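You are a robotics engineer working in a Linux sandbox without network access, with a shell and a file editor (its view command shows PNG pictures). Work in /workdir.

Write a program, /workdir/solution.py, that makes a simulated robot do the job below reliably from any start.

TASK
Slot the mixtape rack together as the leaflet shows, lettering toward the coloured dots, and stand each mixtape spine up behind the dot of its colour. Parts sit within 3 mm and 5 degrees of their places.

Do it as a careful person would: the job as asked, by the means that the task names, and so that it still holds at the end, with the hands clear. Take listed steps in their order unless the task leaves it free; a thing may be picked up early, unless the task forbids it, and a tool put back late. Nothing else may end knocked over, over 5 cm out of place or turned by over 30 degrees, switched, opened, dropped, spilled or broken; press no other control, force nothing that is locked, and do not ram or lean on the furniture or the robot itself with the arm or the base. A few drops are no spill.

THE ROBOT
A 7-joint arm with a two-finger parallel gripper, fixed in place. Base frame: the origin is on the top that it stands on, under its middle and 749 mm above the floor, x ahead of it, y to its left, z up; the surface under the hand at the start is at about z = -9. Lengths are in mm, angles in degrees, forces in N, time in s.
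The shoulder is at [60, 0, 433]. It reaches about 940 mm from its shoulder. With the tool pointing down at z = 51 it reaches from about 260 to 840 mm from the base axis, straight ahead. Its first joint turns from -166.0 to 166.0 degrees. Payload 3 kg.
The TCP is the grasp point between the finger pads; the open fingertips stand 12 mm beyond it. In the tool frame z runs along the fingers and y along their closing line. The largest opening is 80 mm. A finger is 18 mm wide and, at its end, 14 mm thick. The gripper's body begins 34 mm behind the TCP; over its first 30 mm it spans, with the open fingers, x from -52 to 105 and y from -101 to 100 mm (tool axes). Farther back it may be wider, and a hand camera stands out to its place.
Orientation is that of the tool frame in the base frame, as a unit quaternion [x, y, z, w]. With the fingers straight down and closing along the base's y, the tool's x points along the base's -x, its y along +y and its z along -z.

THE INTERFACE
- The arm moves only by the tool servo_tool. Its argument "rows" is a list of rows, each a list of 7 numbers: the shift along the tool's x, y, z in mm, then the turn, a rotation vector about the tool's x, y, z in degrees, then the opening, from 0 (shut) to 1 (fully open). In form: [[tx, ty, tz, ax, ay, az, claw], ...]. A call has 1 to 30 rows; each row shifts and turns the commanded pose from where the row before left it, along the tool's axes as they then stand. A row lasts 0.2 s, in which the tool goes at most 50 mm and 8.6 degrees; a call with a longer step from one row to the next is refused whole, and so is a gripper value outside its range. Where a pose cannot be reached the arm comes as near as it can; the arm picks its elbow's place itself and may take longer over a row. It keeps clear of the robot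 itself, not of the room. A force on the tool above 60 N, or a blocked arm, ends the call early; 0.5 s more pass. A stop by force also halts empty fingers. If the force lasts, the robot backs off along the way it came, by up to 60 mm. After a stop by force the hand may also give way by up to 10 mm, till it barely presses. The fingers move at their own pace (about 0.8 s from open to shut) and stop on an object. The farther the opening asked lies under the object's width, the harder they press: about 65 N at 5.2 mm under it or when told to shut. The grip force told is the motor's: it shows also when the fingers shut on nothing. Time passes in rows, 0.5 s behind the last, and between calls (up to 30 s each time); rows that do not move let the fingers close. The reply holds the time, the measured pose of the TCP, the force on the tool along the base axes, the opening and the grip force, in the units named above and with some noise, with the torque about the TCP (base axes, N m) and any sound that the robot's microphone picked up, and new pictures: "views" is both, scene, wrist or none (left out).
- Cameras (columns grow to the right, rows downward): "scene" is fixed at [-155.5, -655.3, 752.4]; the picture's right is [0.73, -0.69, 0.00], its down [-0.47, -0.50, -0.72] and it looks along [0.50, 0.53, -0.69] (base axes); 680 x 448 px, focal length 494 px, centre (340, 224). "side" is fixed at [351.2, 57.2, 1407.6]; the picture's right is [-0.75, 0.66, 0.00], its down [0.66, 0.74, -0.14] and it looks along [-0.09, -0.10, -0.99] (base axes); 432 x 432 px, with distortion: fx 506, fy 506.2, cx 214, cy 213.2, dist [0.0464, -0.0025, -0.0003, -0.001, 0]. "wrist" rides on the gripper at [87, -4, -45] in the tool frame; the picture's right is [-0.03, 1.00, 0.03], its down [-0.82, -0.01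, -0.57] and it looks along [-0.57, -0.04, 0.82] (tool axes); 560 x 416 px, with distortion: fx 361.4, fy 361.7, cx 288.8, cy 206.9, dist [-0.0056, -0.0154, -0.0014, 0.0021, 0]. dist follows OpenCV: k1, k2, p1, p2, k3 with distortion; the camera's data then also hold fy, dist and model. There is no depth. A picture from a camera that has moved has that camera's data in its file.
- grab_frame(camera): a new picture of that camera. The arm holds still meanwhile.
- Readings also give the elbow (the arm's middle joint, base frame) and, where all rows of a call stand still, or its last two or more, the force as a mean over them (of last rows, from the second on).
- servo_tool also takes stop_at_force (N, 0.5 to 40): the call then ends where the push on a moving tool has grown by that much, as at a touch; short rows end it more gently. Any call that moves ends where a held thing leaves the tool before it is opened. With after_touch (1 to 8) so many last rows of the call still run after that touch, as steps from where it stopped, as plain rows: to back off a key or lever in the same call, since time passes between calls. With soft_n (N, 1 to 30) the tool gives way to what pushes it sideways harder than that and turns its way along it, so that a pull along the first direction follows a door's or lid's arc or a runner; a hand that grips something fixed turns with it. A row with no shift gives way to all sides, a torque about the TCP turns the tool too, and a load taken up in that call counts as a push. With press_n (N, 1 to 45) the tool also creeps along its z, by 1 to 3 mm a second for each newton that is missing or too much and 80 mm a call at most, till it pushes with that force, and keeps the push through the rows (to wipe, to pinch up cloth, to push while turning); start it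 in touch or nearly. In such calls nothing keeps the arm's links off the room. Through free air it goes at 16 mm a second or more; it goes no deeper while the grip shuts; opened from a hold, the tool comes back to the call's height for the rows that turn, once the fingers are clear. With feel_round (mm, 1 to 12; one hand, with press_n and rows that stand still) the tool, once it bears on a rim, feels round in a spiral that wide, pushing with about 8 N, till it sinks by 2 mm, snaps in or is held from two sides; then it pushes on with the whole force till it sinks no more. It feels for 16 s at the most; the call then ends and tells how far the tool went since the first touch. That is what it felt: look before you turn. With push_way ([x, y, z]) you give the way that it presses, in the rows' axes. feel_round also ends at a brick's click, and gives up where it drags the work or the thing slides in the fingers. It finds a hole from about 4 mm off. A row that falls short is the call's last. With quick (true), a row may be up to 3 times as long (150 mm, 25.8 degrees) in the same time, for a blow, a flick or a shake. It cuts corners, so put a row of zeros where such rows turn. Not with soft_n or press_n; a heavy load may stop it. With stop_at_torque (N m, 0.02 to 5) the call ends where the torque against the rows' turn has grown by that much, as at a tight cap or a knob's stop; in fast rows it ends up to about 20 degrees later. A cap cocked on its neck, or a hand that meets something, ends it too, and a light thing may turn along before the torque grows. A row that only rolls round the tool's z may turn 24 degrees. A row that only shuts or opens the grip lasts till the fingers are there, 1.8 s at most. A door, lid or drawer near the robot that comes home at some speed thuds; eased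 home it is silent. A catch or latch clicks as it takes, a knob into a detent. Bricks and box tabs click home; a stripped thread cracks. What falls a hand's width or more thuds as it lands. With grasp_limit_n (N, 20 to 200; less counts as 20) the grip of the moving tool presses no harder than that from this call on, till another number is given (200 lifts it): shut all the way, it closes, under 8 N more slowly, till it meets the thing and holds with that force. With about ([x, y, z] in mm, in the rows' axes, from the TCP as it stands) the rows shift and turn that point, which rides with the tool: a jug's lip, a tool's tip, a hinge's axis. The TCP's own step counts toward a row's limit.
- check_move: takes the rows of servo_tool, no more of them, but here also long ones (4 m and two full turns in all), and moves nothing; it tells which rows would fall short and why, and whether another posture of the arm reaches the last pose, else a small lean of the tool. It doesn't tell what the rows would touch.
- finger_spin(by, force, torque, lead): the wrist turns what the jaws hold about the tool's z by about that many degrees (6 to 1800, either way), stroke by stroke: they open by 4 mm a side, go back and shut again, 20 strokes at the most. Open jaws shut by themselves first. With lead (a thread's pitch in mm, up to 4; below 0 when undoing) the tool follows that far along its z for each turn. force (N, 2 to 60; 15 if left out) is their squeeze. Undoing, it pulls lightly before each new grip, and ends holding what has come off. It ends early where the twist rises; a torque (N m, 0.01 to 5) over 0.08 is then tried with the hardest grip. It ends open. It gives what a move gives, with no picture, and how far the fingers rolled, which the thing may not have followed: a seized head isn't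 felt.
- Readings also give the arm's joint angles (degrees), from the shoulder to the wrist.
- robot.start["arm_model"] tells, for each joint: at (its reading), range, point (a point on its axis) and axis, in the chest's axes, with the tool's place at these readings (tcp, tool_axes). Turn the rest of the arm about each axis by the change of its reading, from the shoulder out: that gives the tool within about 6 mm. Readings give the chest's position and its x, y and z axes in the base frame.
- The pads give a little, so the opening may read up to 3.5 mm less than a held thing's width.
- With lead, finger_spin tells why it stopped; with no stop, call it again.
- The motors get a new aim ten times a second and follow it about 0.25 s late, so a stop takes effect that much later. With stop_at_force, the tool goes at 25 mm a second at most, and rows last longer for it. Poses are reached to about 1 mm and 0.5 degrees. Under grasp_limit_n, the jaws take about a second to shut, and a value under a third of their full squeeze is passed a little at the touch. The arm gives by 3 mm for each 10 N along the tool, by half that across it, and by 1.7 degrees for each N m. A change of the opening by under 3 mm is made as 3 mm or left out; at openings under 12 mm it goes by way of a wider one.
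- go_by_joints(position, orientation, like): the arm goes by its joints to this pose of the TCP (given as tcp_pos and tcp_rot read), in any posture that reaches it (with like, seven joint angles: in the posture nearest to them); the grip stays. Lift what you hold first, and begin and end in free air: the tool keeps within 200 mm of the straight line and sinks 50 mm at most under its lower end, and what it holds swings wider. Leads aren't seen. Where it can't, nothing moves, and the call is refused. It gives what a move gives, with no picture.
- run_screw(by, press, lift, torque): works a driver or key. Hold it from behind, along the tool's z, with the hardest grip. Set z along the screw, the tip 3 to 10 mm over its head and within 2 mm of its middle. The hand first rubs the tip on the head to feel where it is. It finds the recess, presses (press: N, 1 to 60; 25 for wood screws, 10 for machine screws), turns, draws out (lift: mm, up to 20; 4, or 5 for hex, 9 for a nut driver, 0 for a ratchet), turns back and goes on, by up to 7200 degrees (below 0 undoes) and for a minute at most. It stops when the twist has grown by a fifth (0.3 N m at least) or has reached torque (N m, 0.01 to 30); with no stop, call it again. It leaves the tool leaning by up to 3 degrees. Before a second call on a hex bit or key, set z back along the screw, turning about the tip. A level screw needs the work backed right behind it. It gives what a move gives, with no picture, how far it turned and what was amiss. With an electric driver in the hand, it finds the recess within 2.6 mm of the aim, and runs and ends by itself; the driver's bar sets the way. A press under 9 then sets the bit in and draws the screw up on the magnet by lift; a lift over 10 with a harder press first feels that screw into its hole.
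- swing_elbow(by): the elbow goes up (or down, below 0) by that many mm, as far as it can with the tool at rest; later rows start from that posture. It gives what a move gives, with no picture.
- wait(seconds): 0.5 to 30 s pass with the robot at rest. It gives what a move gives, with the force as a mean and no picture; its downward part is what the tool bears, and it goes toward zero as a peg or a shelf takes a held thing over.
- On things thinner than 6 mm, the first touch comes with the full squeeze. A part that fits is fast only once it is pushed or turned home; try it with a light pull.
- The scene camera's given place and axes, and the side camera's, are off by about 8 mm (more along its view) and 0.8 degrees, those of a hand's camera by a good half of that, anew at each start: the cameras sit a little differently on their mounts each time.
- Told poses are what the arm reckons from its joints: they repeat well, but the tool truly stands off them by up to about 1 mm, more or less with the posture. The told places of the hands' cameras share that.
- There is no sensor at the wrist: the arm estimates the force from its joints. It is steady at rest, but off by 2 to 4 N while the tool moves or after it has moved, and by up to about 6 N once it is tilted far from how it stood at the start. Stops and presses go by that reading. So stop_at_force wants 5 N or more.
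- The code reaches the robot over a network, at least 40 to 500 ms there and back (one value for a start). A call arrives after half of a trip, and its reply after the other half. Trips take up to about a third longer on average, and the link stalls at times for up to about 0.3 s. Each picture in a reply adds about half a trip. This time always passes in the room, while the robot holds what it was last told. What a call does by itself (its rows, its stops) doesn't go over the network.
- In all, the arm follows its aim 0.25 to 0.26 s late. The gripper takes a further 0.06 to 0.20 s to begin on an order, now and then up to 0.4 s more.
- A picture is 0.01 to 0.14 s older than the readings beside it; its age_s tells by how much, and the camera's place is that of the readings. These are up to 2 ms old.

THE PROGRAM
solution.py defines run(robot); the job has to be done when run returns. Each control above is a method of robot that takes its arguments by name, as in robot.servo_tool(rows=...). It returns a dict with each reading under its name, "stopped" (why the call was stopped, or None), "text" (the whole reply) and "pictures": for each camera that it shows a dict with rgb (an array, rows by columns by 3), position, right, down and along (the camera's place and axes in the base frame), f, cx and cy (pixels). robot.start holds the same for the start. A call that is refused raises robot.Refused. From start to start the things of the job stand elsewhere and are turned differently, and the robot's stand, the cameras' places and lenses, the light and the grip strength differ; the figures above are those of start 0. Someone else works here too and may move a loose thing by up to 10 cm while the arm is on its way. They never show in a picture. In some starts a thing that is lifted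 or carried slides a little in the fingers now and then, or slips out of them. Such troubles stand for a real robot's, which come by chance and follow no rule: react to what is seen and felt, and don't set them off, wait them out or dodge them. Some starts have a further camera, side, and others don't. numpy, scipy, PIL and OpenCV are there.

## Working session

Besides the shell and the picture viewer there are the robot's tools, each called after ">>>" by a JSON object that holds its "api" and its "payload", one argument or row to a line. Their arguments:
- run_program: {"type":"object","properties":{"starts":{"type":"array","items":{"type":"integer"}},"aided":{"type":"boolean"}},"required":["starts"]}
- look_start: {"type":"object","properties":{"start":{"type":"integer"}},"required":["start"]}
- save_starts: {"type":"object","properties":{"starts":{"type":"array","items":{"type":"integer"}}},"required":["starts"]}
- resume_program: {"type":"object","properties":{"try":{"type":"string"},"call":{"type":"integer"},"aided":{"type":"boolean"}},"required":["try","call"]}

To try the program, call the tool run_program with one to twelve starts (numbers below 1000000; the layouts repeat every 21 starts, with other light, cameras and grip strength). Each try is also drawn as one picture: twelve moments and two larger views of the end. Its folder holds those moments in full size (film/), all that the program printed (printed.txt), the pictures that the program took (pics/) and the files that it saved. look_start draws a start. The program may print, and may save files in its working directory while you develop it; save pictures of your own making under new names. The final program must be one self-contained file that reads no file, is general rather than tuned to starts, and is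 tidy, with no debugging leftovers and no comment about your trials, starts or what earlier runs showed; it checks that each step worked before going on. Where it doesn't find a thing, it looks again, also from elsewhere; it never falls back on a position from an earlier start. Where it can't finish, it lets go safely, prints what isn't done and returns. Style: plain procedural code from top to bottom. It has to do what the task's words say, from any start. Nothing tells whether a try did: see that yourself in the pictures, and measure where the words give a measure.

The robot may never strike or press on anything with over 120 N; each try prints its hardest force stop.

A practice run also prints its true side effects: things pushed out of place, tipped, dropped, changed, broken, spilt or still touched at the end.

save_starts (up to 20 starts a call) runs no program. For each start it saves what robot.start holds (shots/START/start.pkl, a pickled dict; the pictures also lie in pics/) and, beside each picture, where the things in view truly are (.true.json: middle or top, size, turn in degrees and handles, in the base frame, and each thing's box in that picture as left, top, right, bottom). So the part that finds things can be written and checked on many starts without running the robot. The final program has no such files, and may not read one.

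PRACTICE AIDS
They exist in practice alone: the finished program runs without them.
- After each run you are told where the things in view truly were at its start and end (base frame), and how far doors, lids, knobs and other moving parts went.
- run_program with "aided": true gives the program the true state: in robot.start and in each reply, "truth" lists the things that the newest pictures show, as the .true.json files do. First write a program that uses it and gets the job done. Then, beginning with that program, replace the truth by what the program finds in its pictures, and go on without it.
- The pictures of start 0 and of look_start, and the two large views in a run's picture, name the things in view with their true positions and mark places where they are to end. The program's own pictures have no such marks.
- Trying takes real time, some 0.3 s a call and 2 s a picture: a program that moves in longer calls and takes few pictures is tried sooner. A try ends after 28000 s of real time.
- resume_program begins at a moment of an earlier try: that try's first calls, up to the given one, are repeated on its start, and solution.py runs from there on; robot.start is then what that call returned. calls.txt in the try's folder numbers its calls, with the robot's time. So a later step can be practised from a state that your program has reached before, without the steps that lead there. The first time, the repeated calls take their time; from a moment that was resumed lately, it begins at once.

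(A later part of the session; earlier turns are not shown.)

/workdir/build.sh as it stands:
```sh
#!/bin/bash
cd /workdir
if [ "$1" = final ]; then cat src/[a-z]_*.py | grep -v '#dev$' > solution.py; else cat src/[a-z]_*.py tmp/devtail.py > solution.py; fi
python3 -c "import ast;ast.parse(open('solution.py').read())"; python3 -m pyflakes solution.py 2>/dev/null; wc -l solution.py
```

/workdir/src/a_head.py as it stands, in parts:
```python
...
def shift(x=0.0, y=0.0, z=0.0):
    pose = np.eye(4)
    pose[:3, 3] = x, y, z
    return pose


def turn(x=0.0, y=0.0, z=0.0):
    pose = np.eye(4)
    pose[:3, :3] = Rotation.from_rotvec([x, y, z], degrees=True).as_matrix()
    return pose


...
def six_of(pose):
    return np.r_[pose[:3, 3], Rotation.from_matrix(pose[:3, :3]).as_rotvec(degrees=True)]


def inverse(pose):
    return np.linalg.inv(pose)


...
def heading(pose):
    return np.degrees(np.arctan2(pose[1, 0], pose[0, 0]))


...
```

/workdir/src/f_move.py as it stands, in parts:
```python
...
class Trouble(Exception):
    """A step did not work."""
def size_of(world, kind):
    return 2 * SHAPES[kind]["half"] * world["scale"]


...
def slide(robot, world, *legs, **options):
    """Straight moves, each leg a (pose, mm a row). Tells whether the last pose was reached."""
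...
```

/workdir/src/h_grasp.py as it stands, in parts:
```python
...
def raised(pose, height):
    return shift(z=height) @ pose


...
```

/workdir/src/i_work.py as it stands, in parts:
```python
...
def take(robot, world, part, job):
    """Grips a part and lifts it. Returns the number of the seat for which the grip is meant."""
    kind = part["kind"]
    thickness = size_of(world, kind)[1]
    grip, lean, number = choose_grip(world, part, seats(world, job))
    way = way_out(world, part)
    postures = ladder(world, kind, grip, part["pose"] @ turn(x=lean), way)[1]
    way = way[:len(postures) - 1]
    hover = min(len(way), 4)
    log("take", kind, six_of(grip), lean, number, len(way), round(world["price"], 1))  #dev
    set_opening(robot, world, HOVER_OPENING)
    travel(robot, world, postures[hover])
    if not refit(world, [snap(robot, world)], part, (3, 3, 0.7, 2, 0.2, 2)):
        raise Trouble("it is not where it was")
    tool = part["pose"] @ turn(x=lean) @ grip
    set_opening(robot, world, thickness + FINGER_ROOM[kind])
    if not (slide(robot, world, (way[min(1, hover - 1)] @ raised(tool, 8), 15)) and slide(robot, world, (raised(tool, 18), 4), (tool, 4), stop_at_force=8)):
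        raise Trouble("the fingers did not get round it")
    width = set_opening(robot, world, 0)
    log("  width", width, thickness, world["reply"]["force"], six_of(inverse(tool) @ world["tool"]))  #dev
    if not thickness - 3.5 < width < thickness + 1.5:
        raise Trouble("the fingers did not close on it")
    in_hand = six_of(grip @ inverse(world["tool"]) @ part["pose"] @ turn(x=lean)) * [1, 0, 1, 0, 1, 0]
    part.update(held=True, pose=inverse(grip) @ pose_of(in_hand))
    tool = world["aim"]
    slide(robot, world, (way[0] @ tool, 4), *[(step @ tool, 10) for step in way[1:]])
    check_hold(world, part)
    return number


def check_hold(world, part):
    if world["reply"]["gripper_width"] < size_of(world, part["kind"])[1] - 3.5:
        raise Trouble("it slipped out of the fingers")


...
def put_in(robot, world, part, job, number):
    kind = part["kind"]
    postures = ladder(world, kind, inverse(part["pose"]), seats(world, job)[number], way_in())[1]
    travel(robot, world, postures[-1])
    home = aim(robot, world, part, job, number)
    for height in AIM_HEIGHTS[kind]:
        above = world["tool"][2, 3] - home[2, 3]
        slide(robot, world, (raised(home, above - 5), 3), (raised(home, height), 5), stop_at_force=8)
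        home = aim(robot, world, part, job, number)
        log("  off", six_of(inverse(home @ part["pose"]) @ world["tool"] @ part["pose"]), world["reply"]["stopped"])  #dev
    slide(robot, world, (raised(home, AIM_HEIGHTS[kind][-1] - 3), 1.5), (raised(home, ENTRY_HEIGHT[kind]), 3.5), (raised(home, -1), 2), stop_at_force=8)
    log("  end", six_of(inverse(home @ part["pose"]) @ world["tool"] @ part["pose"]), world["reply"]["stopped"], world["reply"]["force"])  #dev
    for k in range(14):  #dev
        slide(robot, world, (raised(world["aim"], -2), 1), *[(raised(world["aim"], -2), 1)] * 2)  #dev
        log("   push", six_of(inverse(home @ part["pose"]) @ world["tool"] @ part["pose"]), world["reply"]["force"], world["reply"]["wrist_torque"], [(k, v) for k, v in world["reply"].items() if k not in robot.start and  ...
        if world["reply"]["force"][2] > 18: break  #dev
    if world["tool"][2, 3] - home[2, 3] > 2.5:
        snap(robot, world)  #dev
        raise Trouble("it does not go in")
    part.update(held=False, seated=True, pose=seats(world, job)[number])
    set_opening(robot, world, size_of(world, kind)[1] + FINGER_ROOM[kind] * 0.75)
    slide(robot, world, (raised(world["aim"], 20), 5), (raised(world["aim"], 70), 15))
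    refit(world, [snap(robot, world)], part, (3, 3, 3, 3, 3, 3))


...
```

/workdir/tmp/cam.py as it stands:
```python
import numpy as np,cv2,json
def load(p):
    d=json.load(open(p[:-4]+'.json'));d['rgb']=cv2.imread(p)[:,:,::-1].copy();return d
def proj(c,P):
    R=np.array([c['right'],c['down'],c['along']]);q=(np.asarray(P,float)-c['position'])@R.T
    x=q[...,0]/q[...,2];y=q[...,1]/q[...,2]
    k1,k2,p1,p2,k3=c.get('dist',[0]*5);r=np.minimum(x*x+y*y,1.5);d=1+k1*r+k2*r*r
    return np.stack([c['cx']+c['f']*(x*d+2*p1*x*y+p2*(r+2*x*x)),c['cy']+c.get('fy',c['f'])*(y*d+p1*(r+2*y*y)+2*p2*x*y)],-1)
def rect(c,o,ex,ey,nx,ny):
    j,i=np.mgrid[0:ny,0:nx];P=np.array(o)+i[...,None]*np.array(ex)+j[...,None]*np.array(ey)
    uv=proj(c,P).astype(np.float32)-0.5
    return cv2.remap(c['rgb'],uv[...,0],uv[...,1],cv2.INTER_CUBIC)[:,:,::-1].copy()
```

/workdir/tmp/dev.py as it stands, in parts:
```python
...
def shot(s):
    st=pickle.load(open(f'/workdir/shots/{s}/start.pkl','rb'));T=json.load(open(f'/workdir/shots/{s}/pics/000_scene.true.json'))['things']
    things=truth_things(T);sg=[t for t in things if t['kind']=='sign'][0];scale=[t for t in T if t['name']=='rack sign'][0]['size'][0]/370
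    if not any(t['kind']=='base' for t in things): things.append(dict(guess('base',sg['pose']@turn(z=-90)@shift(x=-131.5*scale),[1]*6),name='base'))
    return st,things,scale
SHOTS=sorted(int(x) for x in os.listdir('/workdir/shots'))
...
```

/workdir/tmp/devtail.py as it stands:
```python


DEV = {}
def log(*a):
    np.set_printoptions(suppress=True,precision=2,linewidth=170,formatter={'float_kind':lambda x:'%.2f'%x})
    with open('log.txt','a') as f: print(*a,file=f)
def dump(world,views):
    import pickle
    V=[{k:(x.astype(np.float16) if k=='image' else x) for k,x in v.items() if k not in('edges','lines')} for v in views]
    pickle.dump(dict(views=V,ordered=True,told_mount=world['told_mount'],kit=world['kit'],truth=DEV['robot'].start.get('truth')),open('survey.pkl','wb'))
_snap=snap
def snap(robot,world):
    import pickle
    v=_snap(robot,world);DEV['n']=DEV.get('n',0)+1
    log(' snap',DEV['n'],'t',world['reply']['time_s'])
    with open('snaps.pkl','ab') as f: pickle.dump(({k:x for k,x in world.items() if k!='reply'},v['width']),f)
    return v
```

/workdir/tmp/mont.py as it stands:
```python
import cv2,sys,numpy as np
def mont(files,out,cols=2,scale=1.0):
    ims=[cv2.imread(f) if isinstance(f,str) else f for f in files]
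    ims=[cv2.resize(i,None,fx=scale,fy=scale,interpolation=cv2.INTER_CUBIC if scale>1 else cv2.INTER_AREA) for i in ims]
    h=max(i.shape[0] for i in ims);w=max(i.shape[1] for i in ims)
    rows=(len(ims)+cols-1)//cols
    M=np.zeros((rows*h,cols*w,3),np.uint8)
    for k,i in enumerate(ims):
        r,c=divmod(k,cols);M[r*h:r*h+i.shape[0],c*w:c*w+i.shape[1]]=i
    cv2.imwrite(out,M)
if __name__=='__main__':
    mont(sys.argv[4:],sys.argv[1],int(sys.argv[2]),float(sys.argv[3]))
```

View /workdir/tmp/m.png

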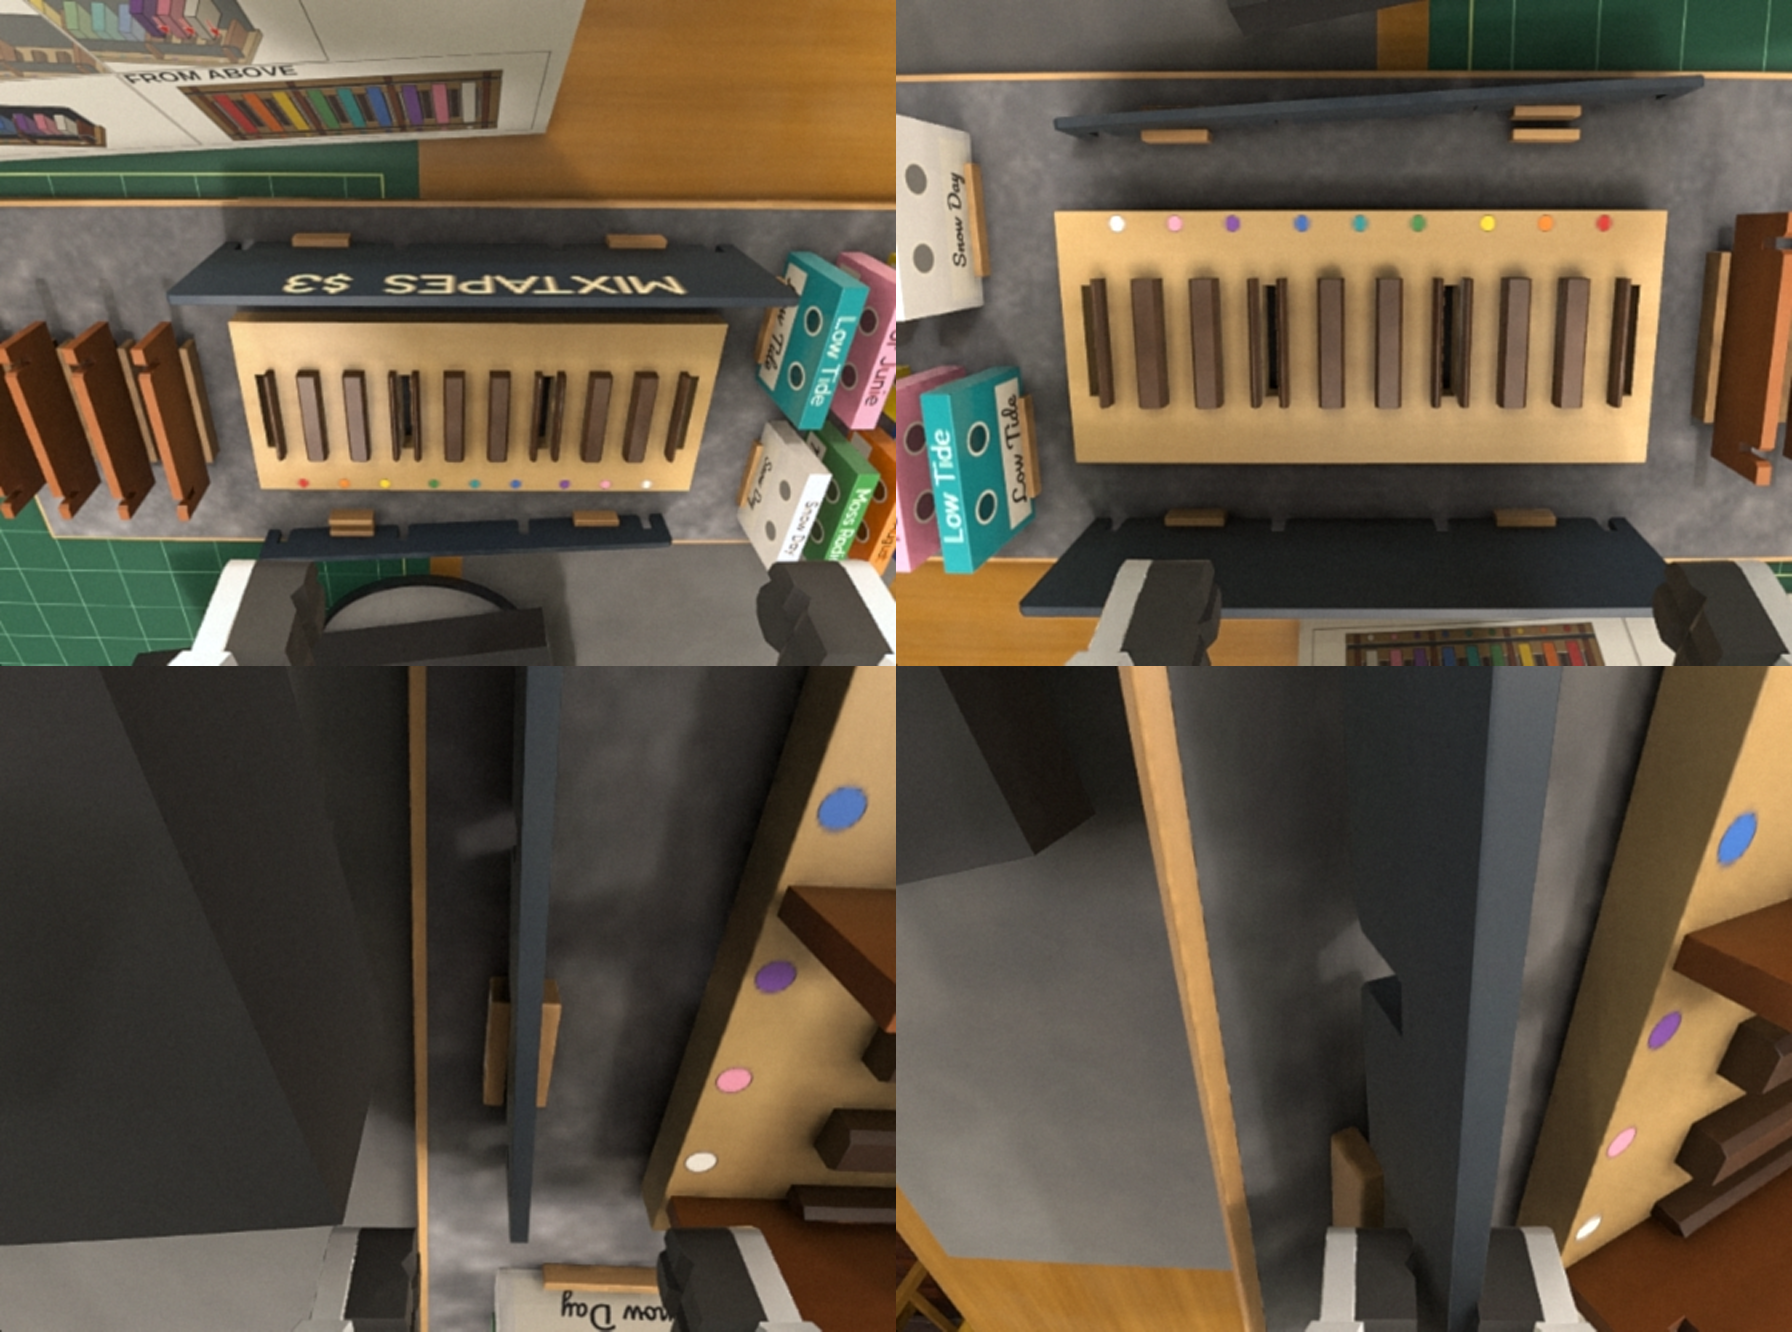

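```bash
cd /workdir; cat > tmp/lf.py <<'E'
exec(open('tmp/dev.py').read())
ref=None
for s in SHOTS:
    st,things,scale=shot(s)
    tp=[t for t in things if t['kind']=='tape'];b=[t for t in things if t['kind']=='base'][0]
    yaw=np.median([(heading(t['pose'])-heading(b['pose'])+90)%180-90 for t in tp])+heading(b['pose'])
    K=shift(*b['pose'][:3,3])@turn(z=yaw)
    o={}
    for i,t in enumerate(things):
        P=inverse(K)@t['pose'];o[t['name']+(str(i) if t['kind']=='divider' else '')]=np.r_[P[:2,3]/scale,(heading(P)+45)%360-45]
    if s==0: pend=o;continue
    if ref is None: ref=o;print({k:v.round() for k,v in o.items() if 'mix' not in k});L=[(0,pend)]
    else: L=[(s,o)]
    for s,o in L:
        off=np.median([o[k]-ref[k] for k in o if k in ref],0)
        print(s,{k:(o[k]-ref[k]-off).round() for k in o if k in ref and abs(o[k]-ref[k]-off).max()>2.6})
E
python3 tmp/lf.py | sed 's/array//g'
cat > solution.py <<'E'
def run(robot):
    def show(r):
        t={x['name']:x for x in r['truth']}
        print(r['tcp_pos'],r['force'],r['wrist_torque'],r['gripper_width'],[(t[k]['foot_top_z'],t[k]['yaw']) for k in ('front rail','white mixtape') if k in t],(r['stopped'] or '')[:20])
    show(robot.start)
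    for k in range(9):
        show(robot.servo_tool(rows=[[0,0,-1,0,0,0,0]]*2+[[0]*7]*2,views='wrist'))
E
```

```text
{'rack divider0': ([ -4., 377., 180.]), 'rack divider1': ([ -3., 330., 180.]), 'rack divider2': ([ -3., 281.,   1.]), 'rack divider3': ([ -2., 233., 180.]), 'front rail': ([-133.,   -2.,   90.]), 'rack sign': ([132.,  -0.,  90.]), 'base': ([0., 0., 0.])}
0 {'rack divider2': ([ -0.,   0., 179.]), 'front rail': ([-7.,  9.,  4.]), 'purple mixtape': ([  0.,  -0., 180.])}
2 {'rack divider2': ([ -0.,  -0., 179.]), 'purple mixtape': ([  0.,  -0., 180.])}
3 {'rack divider1': ([-7., -1.,  0.]), 'rack divider2': ([  1.,   0., 179.]), 'purple mixtape': ([ -1.,  -0., 180.])}
4 {'rack divider0': ([4., 1., 0.]), 'rack divider1': ([ 4., -1.,  0.]), 'rack divider2': ([  4.,  -0., 179.]), 'front rail': ([ 2.,  1., -9.]), 'teal mixtape': ([  -0.,   -0., -180.]), 'purple mixtape': ([ -1.,  -0., 180.]), 'pink mixtape': ([-10.,  -1.,   0.])}
6 {'rack divider1': ([   0.,   -0., -179.]), 'rack divider2': ([  1.,  -0., 179.]), 'front rail': ([ 0.,  3., 10.]), 'red mixtape': ([10.,  0.,  0.]), 'orange mixtape': ([  -1.,    0., -179.]), 'teal mixtape': ([-15.,  -0.,   0.]), 'purple mixtape': ([ -1.,  -0., 180.]), 'white mixtape': ([  -1.,    0., -180.])}
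7 {'rack divider1': ([10., -1.,  1.]), 'rack divider2': ([  2.,   0., 179.]), 'purple mixtape': ([ -1.,   0., 180.]), 'pink mixtape': ([  -1.,   -1., -181.])}
8 {'rack divider2': ([  1.,   1., 179.]), 'purple mixtape': ([ -0.,  -1., 180.])}
9 {'rack divider0': ([3., 0., 0.]), 'rack divider2': ([  3.,   0., 179.]), 'green mixtape': ([-9.,  0.,  0.]), 'purple mixtape': ([ -1.,  -1., 180.])}
10 {'rack divider0': ([ 9., -0.,  0.]), 'rack divider1': ([ 8., -1.,  0.]), 'rack divider2': ([  2.,   0., 179.]), 'rack divider3': ([7., 0., 0.]), 'front rail': ([ 4.,  2., -0.]), 'rack sign': ([ 3., -1., -0.]), 'green mixtape': ([0., 3., 0.]), 'purple mixtape': ([ -2.,  -0., 180.]), 'base': ([ 3., -1., -0.])}
11 {'rack divider0': ([6., 1., 0.]), 'rack divider1': ([6., 0., 0.]), 'rack divider2': ([  5.,   0., 179.]), 'rack divider3': ([10.,  0.,  0.]), 'front rail': ([  3.,  -4., 188.]), 'purple mixtape': ([ -1.,  -0., 180.])}
12 {'rack divider0': ([ 9., -0.,  0.]), 'rack divider1': ([8., 0., 0.]), 'rack divider2': ([  8.,   0., 178.]), 'rack divider3': ([7., 0., 0.]), 'front rail': ([ 4.,  1., -0.]), 'rack sign': ([ 3., -2., -1.]), 'teal mixtape': ([  -0.,   -1., -181.]), 'purple mixtape': ([ -2.,  -0., 180.])}
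13 {'rack divider0': ([6., 1., 0.]), 'rack divider2': ([  2.,   0., 179.]), 'purple mixtape': ([-7., -0., -1.])}
14 {'rack divider0': ([4., 1., 0.]), 'rack divider1': ([4., 1., 0.]), 'rack divider2': ([  3.,   1., 179.]), 'rack divider3': ([3., 0., 0.]), 'front rail': ([ 4., -6.,  9.]), 'purple mixtape': ([ -1.,  -1., 180.]), 'white mixtape': ([  -0.,    0., -180.])}
15 {'rack divider0': ([7., 0., 0.]), 'rack divider1': ([ 6., -0.,  0.]), 'rack divider2': ([  5.,  -0., 179.]), 'rack divider3': ([5., 0., 0.]), 'front rail': ([ 3.,  2., -0.]), 'purple mixtape': ([ -1.,  -0., 180.])}
17 {'rack divider0': ([6., 0., 0.]), 'rack divider1': ([5., 0., 0.]), 'rack divider2': ([  5.,  -0., 179.]), 'rack divider3': ([4., 0., 0.]), 'front rail': ([ 3.,  1., -0.]), 'green mixtape': ([-7.,  0.,  0.]), 'purple mixtape': ([ -1.,  -1., 180.])}
18 {'rack divider0': ([7., 0., 0.]), 'rack divider1': ([ 6., -0.,  0.]), 'rack divider2': ([  6.,  -0., 179.]), 'rack divider3': ([5., 0., 0.]), 'front rail': ([ 3.,  2., -0.]), 'teal mixtape': ([   0.,   -1., -179.]), 'purple mixtape': ([ -2.,  -0., 179.])}
19 {'rack divider0': ([19.,  1., -1.]), 'rack divider1': ([ 9., -0.,  0.]), 'rack divider2': ([  9.,   0., 179.]), 'rack divider3': ([8., 0., 0.]), 'front rail': ([ 4.,  2., -0.]), 'rack sign': ([ 4., -2., -0.]), 'purple mixtape': ([ -2.,  -1., 180.])}
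20 {'rack divider1': ([-7., -0.,  0.]), 'purple mixtape': ([  0.,   0., 180.]), 'pink mixtape': ([-7., -1.,  0.])}
21 {'rack divider2': ([  1.,   0., 179.]), 'front rail': ([-7.,  9.,  4.]), 'purple mixtape': ([ -0.,  -0., 180.])}
26 {'rack divider0': ([5., 0., 0.]), 'rack divider1': ([ 3., -1.,  0.]), 'rack divider2': ([  4.,  -0., 179.]), 'green mixtape': ([-6.,  0.,  0.]), 'purple mixtape': ([ -1.,   0., 180.])}
```

>>> {"api": "resume_program", "payload": {
  "try": "012_start0",
  "call": 141,
  "aided": true
}}

```text
start 0: the program ran to its end; ended at 295 s after 9 calls; force stops 0; side effects: wj rack rail is still touched; picture: runs/013_start0/film.png
truly, at the start (base frame, mm): rack divider middle [371.0, 243.0, 29.0], turned 169.0 degrees; rack divider middle [363.0, 199.0, 29.0], turned 169.0 degrees; rack divider middle [354.0, 155.0, 29.0], turned 169.0 degrees; rack divider middle [346.0, 111.0, 29.0], turned 169.0 degrees; front rail middle [179.0, -73.0, 17.0], turned 83.0 degrees; rack sign middle [428.0, -128.0, 47.0], turned 79.0 degrees; red mixtape middle [309.0, -476.0, 33.0], turned 169.0 degrees; orange mixtape middle [180.0, -398.0, 33.0], turned 169.0 degrees; yellow mixtape middle [322.0, -406.0, 33.0], turned 169.0 degrees; green mixtape middle [186.0, -362.0, 33.0], turned 169.0 degrees; teal mixtape middle [335.0, -336.0, 33.0], turned 169.0 degrees; blue mixtape middle [174.0, -433.0, 33.0], turned 169.0 degrees; purple mixtape middle [315.0, -441.0, 33.0], turned 169.0 degrees; pink mixtape middle [328.0, -371.0, 33.0], turned 169.0 degrees; white mixtape middle [193.0, -327.0, 33.0], turned 168.0 degrees; mixtape rack leaflet middle [621.0, 20.0, 128.0], turned -98.0 degrees
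truly, at the end (base frame, mm): rack divider middle [278.0, -259.0, 34.0], turned 170.0 degrees; rack divider middle [298.0, -156.0, 34.0], turned 170.0 degrees; rack divider middle [317.0, -53.0, 34.0], turned 170.0 degrees; rack divider middle [337.0, 50.0, 34.0], turned 170.0 degrees; front rail middle [179.0, -73.0, 29.0], turned 83.0 degrees; rack sign middle [364.0, -114.0, 75.0], turned -101.0 degrees; red mixtape middle [309.0, -476.0, 33.0], turned 169.0 degrees; orange mixtape middle [180.0, -398.0, 33.0], turned 169.0 degrees; yellow mixtape middle [322.0, -406.0, 33.0], turned 169.0 degrees; green mixtape middle [187.0, -363.0, 33.0], turned 169.0 degrees; teal mixtape middle [335.0, -336.0, 33.0], turned 169.0 degrees; blue mixtape middle [174.0, -433.0, 33.0], turned 169.0 degrees; purple mixtape middle [315.0, -441.0, 33.0], turned 169.0 degrees; pink mixtape middle [328.0, -371.0, 33.0], turned 169.0 degrees; white mixtape middle [193.0, -328.0, 33.0], turned 168.0 degrees; tape rack base middle [307.0, -105.0, 16.0], turned -101.0 degrees
[166.1, -176.7, 28.1] [2.4, 0.2, -0.8] [-0.06, 0.22, 0.04] 4.9 [([0.0, 34.0], 83.0), ([0.0, 66.0], 168.0)] 
[166.1, -176.8, 28.4] [1.4, 1.0, -5.9] [0.7, 0.13, 0.15] 4.9 [([0.0, 35.0], 83.0), ([0.0, 66.0], 168.0)] 
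[166.2, -176.7, 29.0] [1.3, 0.1, -8.8] [0.65, 0.07, 0.08] 4.9 [([1.0, 36.0], 83.0), ([0.0, 66.0], 168.0)] 
[166.3, -176.8, 30.2] [0.7, 0.7, -14.6] [-0.12, 0.14, 0.05] 4.9 [([2.0, 36.0], 83.0), ([0.0, 66.0], 168.0)] 
[166.2, -176.5, 31.5] [0.2, 2.0, -16.8] [-0.66, 0.24, -0.01] 4.9 [([2.0, 38.0], 83.0), ([0.0, 66.0], 168.0)] 
[166.2, -176.8, 32.9] [0.3, 1.1, -19.1] [-0.56, 0.22, 0.02] 4.9 [([4.0, 39.0], 83.0), ([0.0, 66.0], 168.0)] 
[166.2, -176.9, 34.7] [0.8, 0.5, -19.1] [-0.48, 0.16, -0.02] 4.9 [([5.0, 41.0], 83.0), ([0.0, 66.0], 168.0)] 
[166.1, -176.8, 36.1] [1.1, 1.7, -20.1] [-0.59, 0.23, -0.1] 4.9 [([7.0, 42.0], 83.0), ([0.0, 66.0], 168.0)] 
[166.4, -176.8, 37.9] [0.4, 1.9, -21.0] [-0.63, 0.26, -0.14] 4.9 [([9.0, 44.0], 83.0), ([0.0, 66.0], 168.0)] 
[166.6, -177.3, 40.1] [0.5, 1.7, -20.4] [-0.69, 0.22, -0.17] 4.9 [([11.0, 46.0], 83.0), ([1.0, 66.0], 168.0)]
```

```bash
cd /workdir; cat > solution.py <<'E'
def run(robot):
    def show(r):
        t={x['name']:x for x in r['truth']}
        print(r['tcp_pos'],r['force'],r['wrist_torque'],r['gripper_width'],[(t[k]['centre'][:2],t[k]['foot_top_z'],t[k]['yaw']) for k in ('front rail','white mixtape') if k in t],(r['stopped'] or '')[:20])
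    show(robot.start)
    Z=[[0]*7]*2
    show(robot.servo_tool(rows=[[0,0,-1,0,0,0,0]]*2+[[2,0,-.3,0,0,0,0]]*3+Z,views='wrist'))
    for k in range(10):
        show(robot.servo_tool(rows=[[3*(-1)**(k+1),0,-.45,0,0,0,0]]*4+Z,views='wrist'))
E
```

```text
(no output)
```

>>> {"api": "resume_program", "payload": {
  "try": "012_start0",
  "call": 141,
  "aided": true
}}

```text
start 0: the program ran to its end; ended at 302 s after 11 calls; force stops 0; side effects: wj rack rail is still touched; picture: runs/014_start0/film.png
truly, at the start (base frame, mm): rack divider middle [371.0, 243.0, 29.0], turned 169.0 degrees; rack divider middle [363.0, 199.0, 29.0], turned 169.0 degrees; rack divider middle [354.0, 155.0, 29.0], turned 169.0 degrees; rack divider middle [346.0, 111.0, 29.0], turned 169.0 degrees; front rail middle [179.0, -73.0, 17.0], turned 83.0 degrees; rack sign middle [428.0, -128.0, 47.0], turned 79.0 degrees; red mixtape middle [309.0, -476.0, 33.0], turned 169.0 degrees; orange mixtape middle [180.0, -398.0, 33.0], turned 169.0 degrees; yellow mixtape middle [322.0, -406.0, 33.0], turned 169.0 degrees; green mixtape middle [186.0, -362.0, 33.0], turned 169.0 degrees; teal mixtape middle [335.0, -336.0, 33.0], turned 169.0 degrees; blue mixtape middle [174.0, -433.0, 33.0], turned 169.0 degrees; purple mixtape middle [315.0, -441.0, 33.0], turned 169.0 degrees; pink mixtape middle [328.0, -371.0, 33.0], turned 169.0 degrees; white mixtape middle [193.0, -327.0, 33.0], turned 168.0 degrees; mixtape rack leaflet middle [621.0, 20.0, 128.0], turned -98.0 degrees
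truly, at the end (base frame, mm): rack divider middle [278.0, -261.0, 33.0], turned 170.0 degrees; rack divider middle [297.0, -158.0, 33.0], turned 170.0 degrees; rack divider middle [317.0, -54.0, 34.0], turned 170.0 degrees; rack divider middle [336.0, 49.0, 33.0], turned 170.0 degrees; front rail middle [180.0, -67.0, 40.0], turned 83.0 degrees; rack sign middle [363.0, -116.0, 75.0], turned -101.0 degrees; red mixtape middle [309.0, -477.0, 33.0], turned 170.0 degrees; orange mixtape middle [181.0, -399.0, 33.0], turned 170.0 degrees; yellow mixtape middle [322.0, -407.0, 33.0], turned 170.0 degrees; green mixtape middle [187.0, -364.0, 33.0], turned 170.0 degrees; teal mixtape middle [335.0, -337.0, 33.0], turned 170.0 degrees; blue mixtape middle [174.0, -434.0, 33.0], turned 170.0 degrees; purple mixtape middle [315.0, -442.0, 33.0], turned 170.0 degrees; pink mixtape middle [328.0, -372.0, 33.0], turned 170.0 degrees; white mixtape middle [193.0, -329.0, 33.0], turned 168.0 degrees; tape rack base middle [307.0, -106.0, 16.0], turned -101.0 degrees
[166.1, -176.7, 28.1] [2.4, 0.2, -0.8] [-0.06, 0.22, 0.04] 4.9 [([179.0, -73.0], [0.0, 34.0], 83.0), ([193.0, -327.0], [0.0, 66.0], 168.0)] 
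[166.6, -175.2, 28.9] [-2.9, -15.3, -9.4] [0.1, 0.2, 0.05] 4.9 [([179.0, -71.0], [0.0, 35.0], 83.0), ([193.0, -327.0], [0.0, 66.0], 168.0)] 
[165.7, -178.0, 29.9] [4.0, 15.8, -10.8] [-0.18, 0.05, 0.07] 4.9 [([178.0, -74.0], [2.0, 36.0], 83.0), ([193.0, -329.0], [0.0, 66.0], 168.0)] 
[166.8, -173.3, 31.1] [-1.5, -7.3, -13.0] [-0.82, 0.13, -0.01] 4.9 [([180.0, -69.0], [1.0, 38.0], 83.0), ([193.0, -325.0], [0.0, 66.0], 168.0)] 
[164.9, -178.8, 32.6] [1.0, 13.9, -14.5] [-0.52, 0.02, 0.13] 4.9 [([177.0, -75.0], [5.0, 39.0], 83.0), ([192.0, -330.0], [0.0, 66.0], 169.0)] 
[166.6, -174.2, 34.3] [-3.3, -10.2, -15.1] [-0.95, 0.15, 0.05] 4.9 [([180.0, -70.0], [3.0, 41.0], 83.0), ([193.0, -326.0], [0.0, 66.0], 168.0)] 
[165.5, -179.1, 36.0] [2.3, 12.1, -15.9] [-0.38, 0.15, 0.2] 4.9 [([178.0, -75.0], [8.0, 42.0], 83.0), ([193.0, -330.0], [0.0, 66.0], 169.0)] 
[167.2, -173.4, 38.1] [-1.3, -9.1, -16.2] [0.09, -0.03, -0.1] 4.9 [([180.0, -70.0], [7.0, 44.0], 83.0), ([193.0, -325.0], [0.0, 66.0], 168.0)] 
[165.3, -179.9, 39.8] [1.4, 9.5, -19.0] [-0.55, 0.16, 0.02] 4.9 [([178.0, -76.0], [12.0, 46.0], 83.0), ([193.0, -331.0], [0.0, 66.0], 169.0)] 
[167.0, -171.1, 46.8] [0.3, 0.5, -0.8] [-0.29, 0.0, -0.04] 5.7 [([180.0, -67.0], [18.0, 53.0], 83.0), ([193.0, -329.0], [0.0, 66.0], 168.0)] 
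[165.3, -182.1, 49.0] [0.4, 0.9, -0.6] [-0.19, 0.16, -0.11] 5.7 [([178.0, -78.0], [20.0, 55.0], 83.0), ([193.0, -329.0], [0.0, 66.0], 168.0)] 
[166.7, -170.5, 51.6] [-0.2, 0.0, -1.1] [-0.16, -0.04, -0.13] 5.7 [([180.0, -67.0], [22.0, 58.0], 83.0), ([193.0, -329.0], [0.0, 66.0], 168.0)]
```

```bash
cd /workdir; cat > solution.py <<'E'
def run(robot):
    def show(r):
        t={x['name']:x for x in r['truth']}
        print(r['tcp_pos'],r['force'],r['wrist_torque'],r['gripper_width'],[(t[k]['centre'][:2],t[k]['foot_top_z'],t[k]['yaw']) for k in ('front rail','white mixtape') if k in t],(r['stopped'] or '')[:20])
    Z=[[0]*7]*2
    for k in range(5):
        show(robot.servo_tool(rows=[[0,0,-.65,0,.5,0,0]]*2+Z,views='wrist'))
    for k in range(3):
        show(robot.servo_tool(rows=[[0,0,0,0,0,.5,0]]*2+Z,views='wrist'))
    for k in range(4):
        show(robot.servo_tool(rows=[[0,0,-1.5,0,0,0,0]]*2+Z,views='wrist'))
E
```

```text
(no output)
```

>>> {"api": "resume_program", "payload": {
  "try": "012_start0",
  "call": 141,
  "aided": true
}}

```text
start 0: the program ran to its end; ended at 299 s after 12 calls; force stops 0; side effects: wj rack rail is still touched; picture: runs/015_start0/film.png
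truly, at the start (base frame, mm): rack divider middle [371.0, 243.0, 29.0], turned 169.0 degrees; rack divider middle [363.0, 199.0, 29.0], turned 169.0 degrees; rack divider middle [354.0, 155.0, 29.0], turned 169.0 degrees; rack divider middle [346.0, 111.0, 29.0], turned 169.0 degrees; front rail middle [179.0, -73.0, 17.0], turned 83.0 degrees; rack sign middle [428.0, -128.0, 47.0], turned 79.0 degrees; red mixtape middle [309.0, -476.0, 33.0], turned 169.0 degrees; orange mixtape middle [180.0, -398.0, 33.0], turned 169.0 degrees; yellow mixtape middle [322.0, -406.0, 33.0], turned 169.0 degrees; green mixtape middle [186.0, -362.0, 33.0], turned 169.0 degrees; teal mixtape middle [335.0, -336.0, 33.0], turned 169.0 degrees; blue mixtape middle [174.0, -433.0, 33.0], turned 169.0 degrees; purple mixtape middle [315.0, -441.0, 33.0], turned 169.0 degrees; pink mixtape middle [328.0, -371.0, 33.0], turned 169.0 degrees; white mixtape middle [193.0, -327.0, 33.0], turned 168.0 degrees; mixtape rack leaflet middle [621.0, 20.0, 128.0], turned -98.0 degrees
truly, at the end (base frame, mm): rack divider middle [278.0, -259.0, 33.0], turned 170.0 degrees; rack divider middle [298.0, -156.0, 33.0], turned 170.0 degrees; rack divider middle [317.0, -53.0, 34.0], turned 170.0 degrees; rack divider middle [337.0, 50.0, 33.0], turned 170.0 degrees; front rail middle [185.0, -74.0, 45.0], turned 80.0 degrees; rack sign middle [364.0, -114.0, 75.0], turned -101.0 degrees; red mixtape middle [309.0, -476.0, 33.0], turned 169.0 degrees; orange mixtape middle [180.0, -398.0, 33.0], turned 169.0 degrees; yellow mixtape middle [322.0, -406.0, 33.0], turned 169.0 degrees; green mixtape middle [186.0, -363.0, 33.0], turned 169.0 degrees; teal mixtape middle [335.0, -336.0, 33.0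], turned 169.0 degrees; blue mixtape middle [174.0, -433.0, 33.0], turned 169.0 degrees; purple mixtape middle [315.0, -441.0, 33.0], turned 169.0 degrees; pink mixtape middle [328.0, -371.0, 33.0], turned 169.0 degrees; white mixtape middle [193.0, -327.0, 33.0], turned 168.0 degrees; tape rack base middle [307.0, -104.0, 16.0], turned -101.0 degrees
[166.1, -176.9, 28.4] [0.5, 2.1, -0.7] [-0.79, 0.29, 0.0] 4.9 [([179.0, -73.0], [0.0, 35.0], 83.0), ([193.0, -327.0], [0.0, 66.0], 168.0)] 
[166.2, -177.1, 29.0] [-0.7, -1.3, -2.6] [0.24, 0.13, 0.01] 4.9 [([179.0, -73.0], [0.0, 39.0], 83.0), ([193.0, -327.0], [0.0, 66.0], 168.0)] 
[166.0, -177.3, 30.1] [-1.8, -1.8, -7.6] [-0.59, 0.21, 0.01] 4.9 [([179.0, -73.0], [0.0, 43.0], 83.0), ([193.0, -327.0], [0.0, 66.0], 168.0)] 
[166.0, -177.8, 30.9] [-0.7, -0.2, -10.9] [-0.77, 0.2, 0.03] 4.9 [([179.0, -73.0], [0.0, 48.0], 83.0), ([193.0, -327.0], [0.0, 66.0], 168.0)] 
[166.2, -177.7, 33.1] [-1.3, -2.8, -6.5] [-0.15, -0.02, -0.35] 4.9 [([181.0, -73.0], [0.0, 60.0], 82.0), ([193.0, -327.0], [0.0, 66.0], 168.0)] 
[166.4, -176.9, 34.9] [-1.0, 1.7, 0.0] [-0.18, -0.13, -0.23] 5.7 [([182.0, -73.0], [2.0, 62.0], 82.0), ([193.0, -327.0], [0.0, 66.0], 168.0)] 
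[166.4, -177.0, 34.7] [-1.4, 1.2, -0.3] [-0.1, -0.09, -0.05] 5.7 [([182.0, -73.0], [2.0, 62.0], 81.0), ([193.0, -327.0], [0.0, 66.0], 168.0)] 
[166.2, -176.6, 34.8] [-1.6, 1.6, -1.0] [-0.29, -0.19, -0.11] 5.7 [([184.0, -73.0], [2.0, 63.0], 80.0), ([193.0, -327.0], [0.0, 66.0], 168.0)] 
[166.1, -177.0, 38.0] [-1.2, 0.6, -0.2] [-0.2, -0.07, -0.14] 5.7 [([184.0, -73.0], [5.0, 66.0], 80.0), ([193.0, -327.0], [0.0, 66.0], 168.0)] 
[165.9, -177.4, 40.9] [-1.4, -0.1, -0.6] [-0.09, -0.12, -0.15] 5.7 [([184.0, -73.0], [8.0, 69.0], 80.0), ([193.0, -327.0], [0.0, 66.0], 168.0)] 
[166.2, -177.4, 43.7] [-1.7, -0.2, -0.3] [-0.12, -0.1, -0.16] 5.7 [([184.0, -74.0], [10.0, 71.0], 80.0), ([193.0, -327.0], [0.0, 66.0], 168.0)] 
[166.3, -177.9, 47.6] [-1.1, 0.3, -1.2] [-0.08, -0.15, -0.17] 5.7 [([185.0, -74.0], [14.0, 75.0], 80.0), ([193.0, -327.0], [0.0, 66.0], 168.0)]
```

```bash
cd /workdir; python3 - <<'E'
p='/workdir/src/i_work.py';s=open(p).read()
a=s.index('    tool = world["aim"]\n');b=s.index('    check_hold(world, part)\n    return number')
s=s[:a]+'''    tool = world["aim"]
    pull_free(robot, world, part)
    slide(robot, world, *[(step @ tool, 5) for step in way[1:]], stop_at_force=10)
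    log("  lifted", world["reply"]["force"], world["reply"]["gripper_width"], world["reply"]["stopped"])  #dev
'''+s[b:]
s=s.replace('''def check_hold(''','''def pull_free(robot, world, part):
    """Draws a held part out of its holder. One that is wedged askew would lift the tray, so it is tipped out."""
    tool, length = world["aim"], size_of(world, part["kind"])[0]
    if slide(robot, world, (raised(tool, 6), 1.5), (raised(tool, 18), 3), stop_at_force=9):
        return
    pose = tool @ part["pose"]
    straighten = turn(z=np.clip((heading(world["kit"]) - heading(pose) + 45) % 90 - 45, -2, 2))
    for end in sorted((-1, 1), key=lambda end: -end * inverse(part["pose"])[0, 3]):
        log("  stuck", world["reply"]["force"], world["reply"]["gripper_width"], world["reply"]["stopped"])  #dev
        check_hold(world, part)
        slide(robot, world, (tool, 2), stop_at_force=15)
        tipped = pose @ shift(x=end * length / 2) @ turn(y=end * 5.5) @ shift(x=-end * length / 2) @ inverse(part["pose"])
        if slide(robot, world, (tipped, 0.8), (tipped @ straighten, 1), (raised(tipped @ straighten, 16), 2), stop_at_force=16):
            return
    raise Trouble("it is stuck in its holder")


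def check_hold(''')
a=s.index('    for k in range(14):  #dev');b=s.index('    if world["tool"][2, 3] - home[2, 3] > 2.5:')
s=s[:a]+'''    if world["tool"][2, 3] - home[2, 3] < (14 if kind == "divider" else 8) and kind != "tape":
        slide(robot, world, (raised(home, -6), 2), stop_at_force=30)
        log("  pressed", six_of(inverse(home @ part["pose"]) @ world["tool"] @ part["pose"]), world["reply"]["stopped"], world["reply"]["force"])  #dev
'''+s[b:]
s=s.replace("(raised(home, -1), 2), stop_at_force=8)","(raised(home, -1), 2), stop_at_force=10)")
open(p,'w').write(s)
E
cat >> tmp/devtail.py <<'E'
_note=note
def note(world,reply,aim):
    _note(world,reply,aim)
    x={k:v for k,v in reply.items() if k not in DEV['robot'].start and 'allow' not in k and 'mean' not in k}
    if x or (reply['stopped'] and 'as much as was asked' not in reply['stopped']): log('  !!',reply['time_s'],x,reply['stopped'])
E
sed -i 's/^    with open(.log.txt.,.a.) as f: print(\*a,file=f)/    with open("log.txt","a") as f: print(*[("STOP" if isinstance(x,str) and "as much as was asked" in x else x) for x in a],file=f)/' tmp/devtail.py
./build.sh
```

```text
1151 solution.py
```

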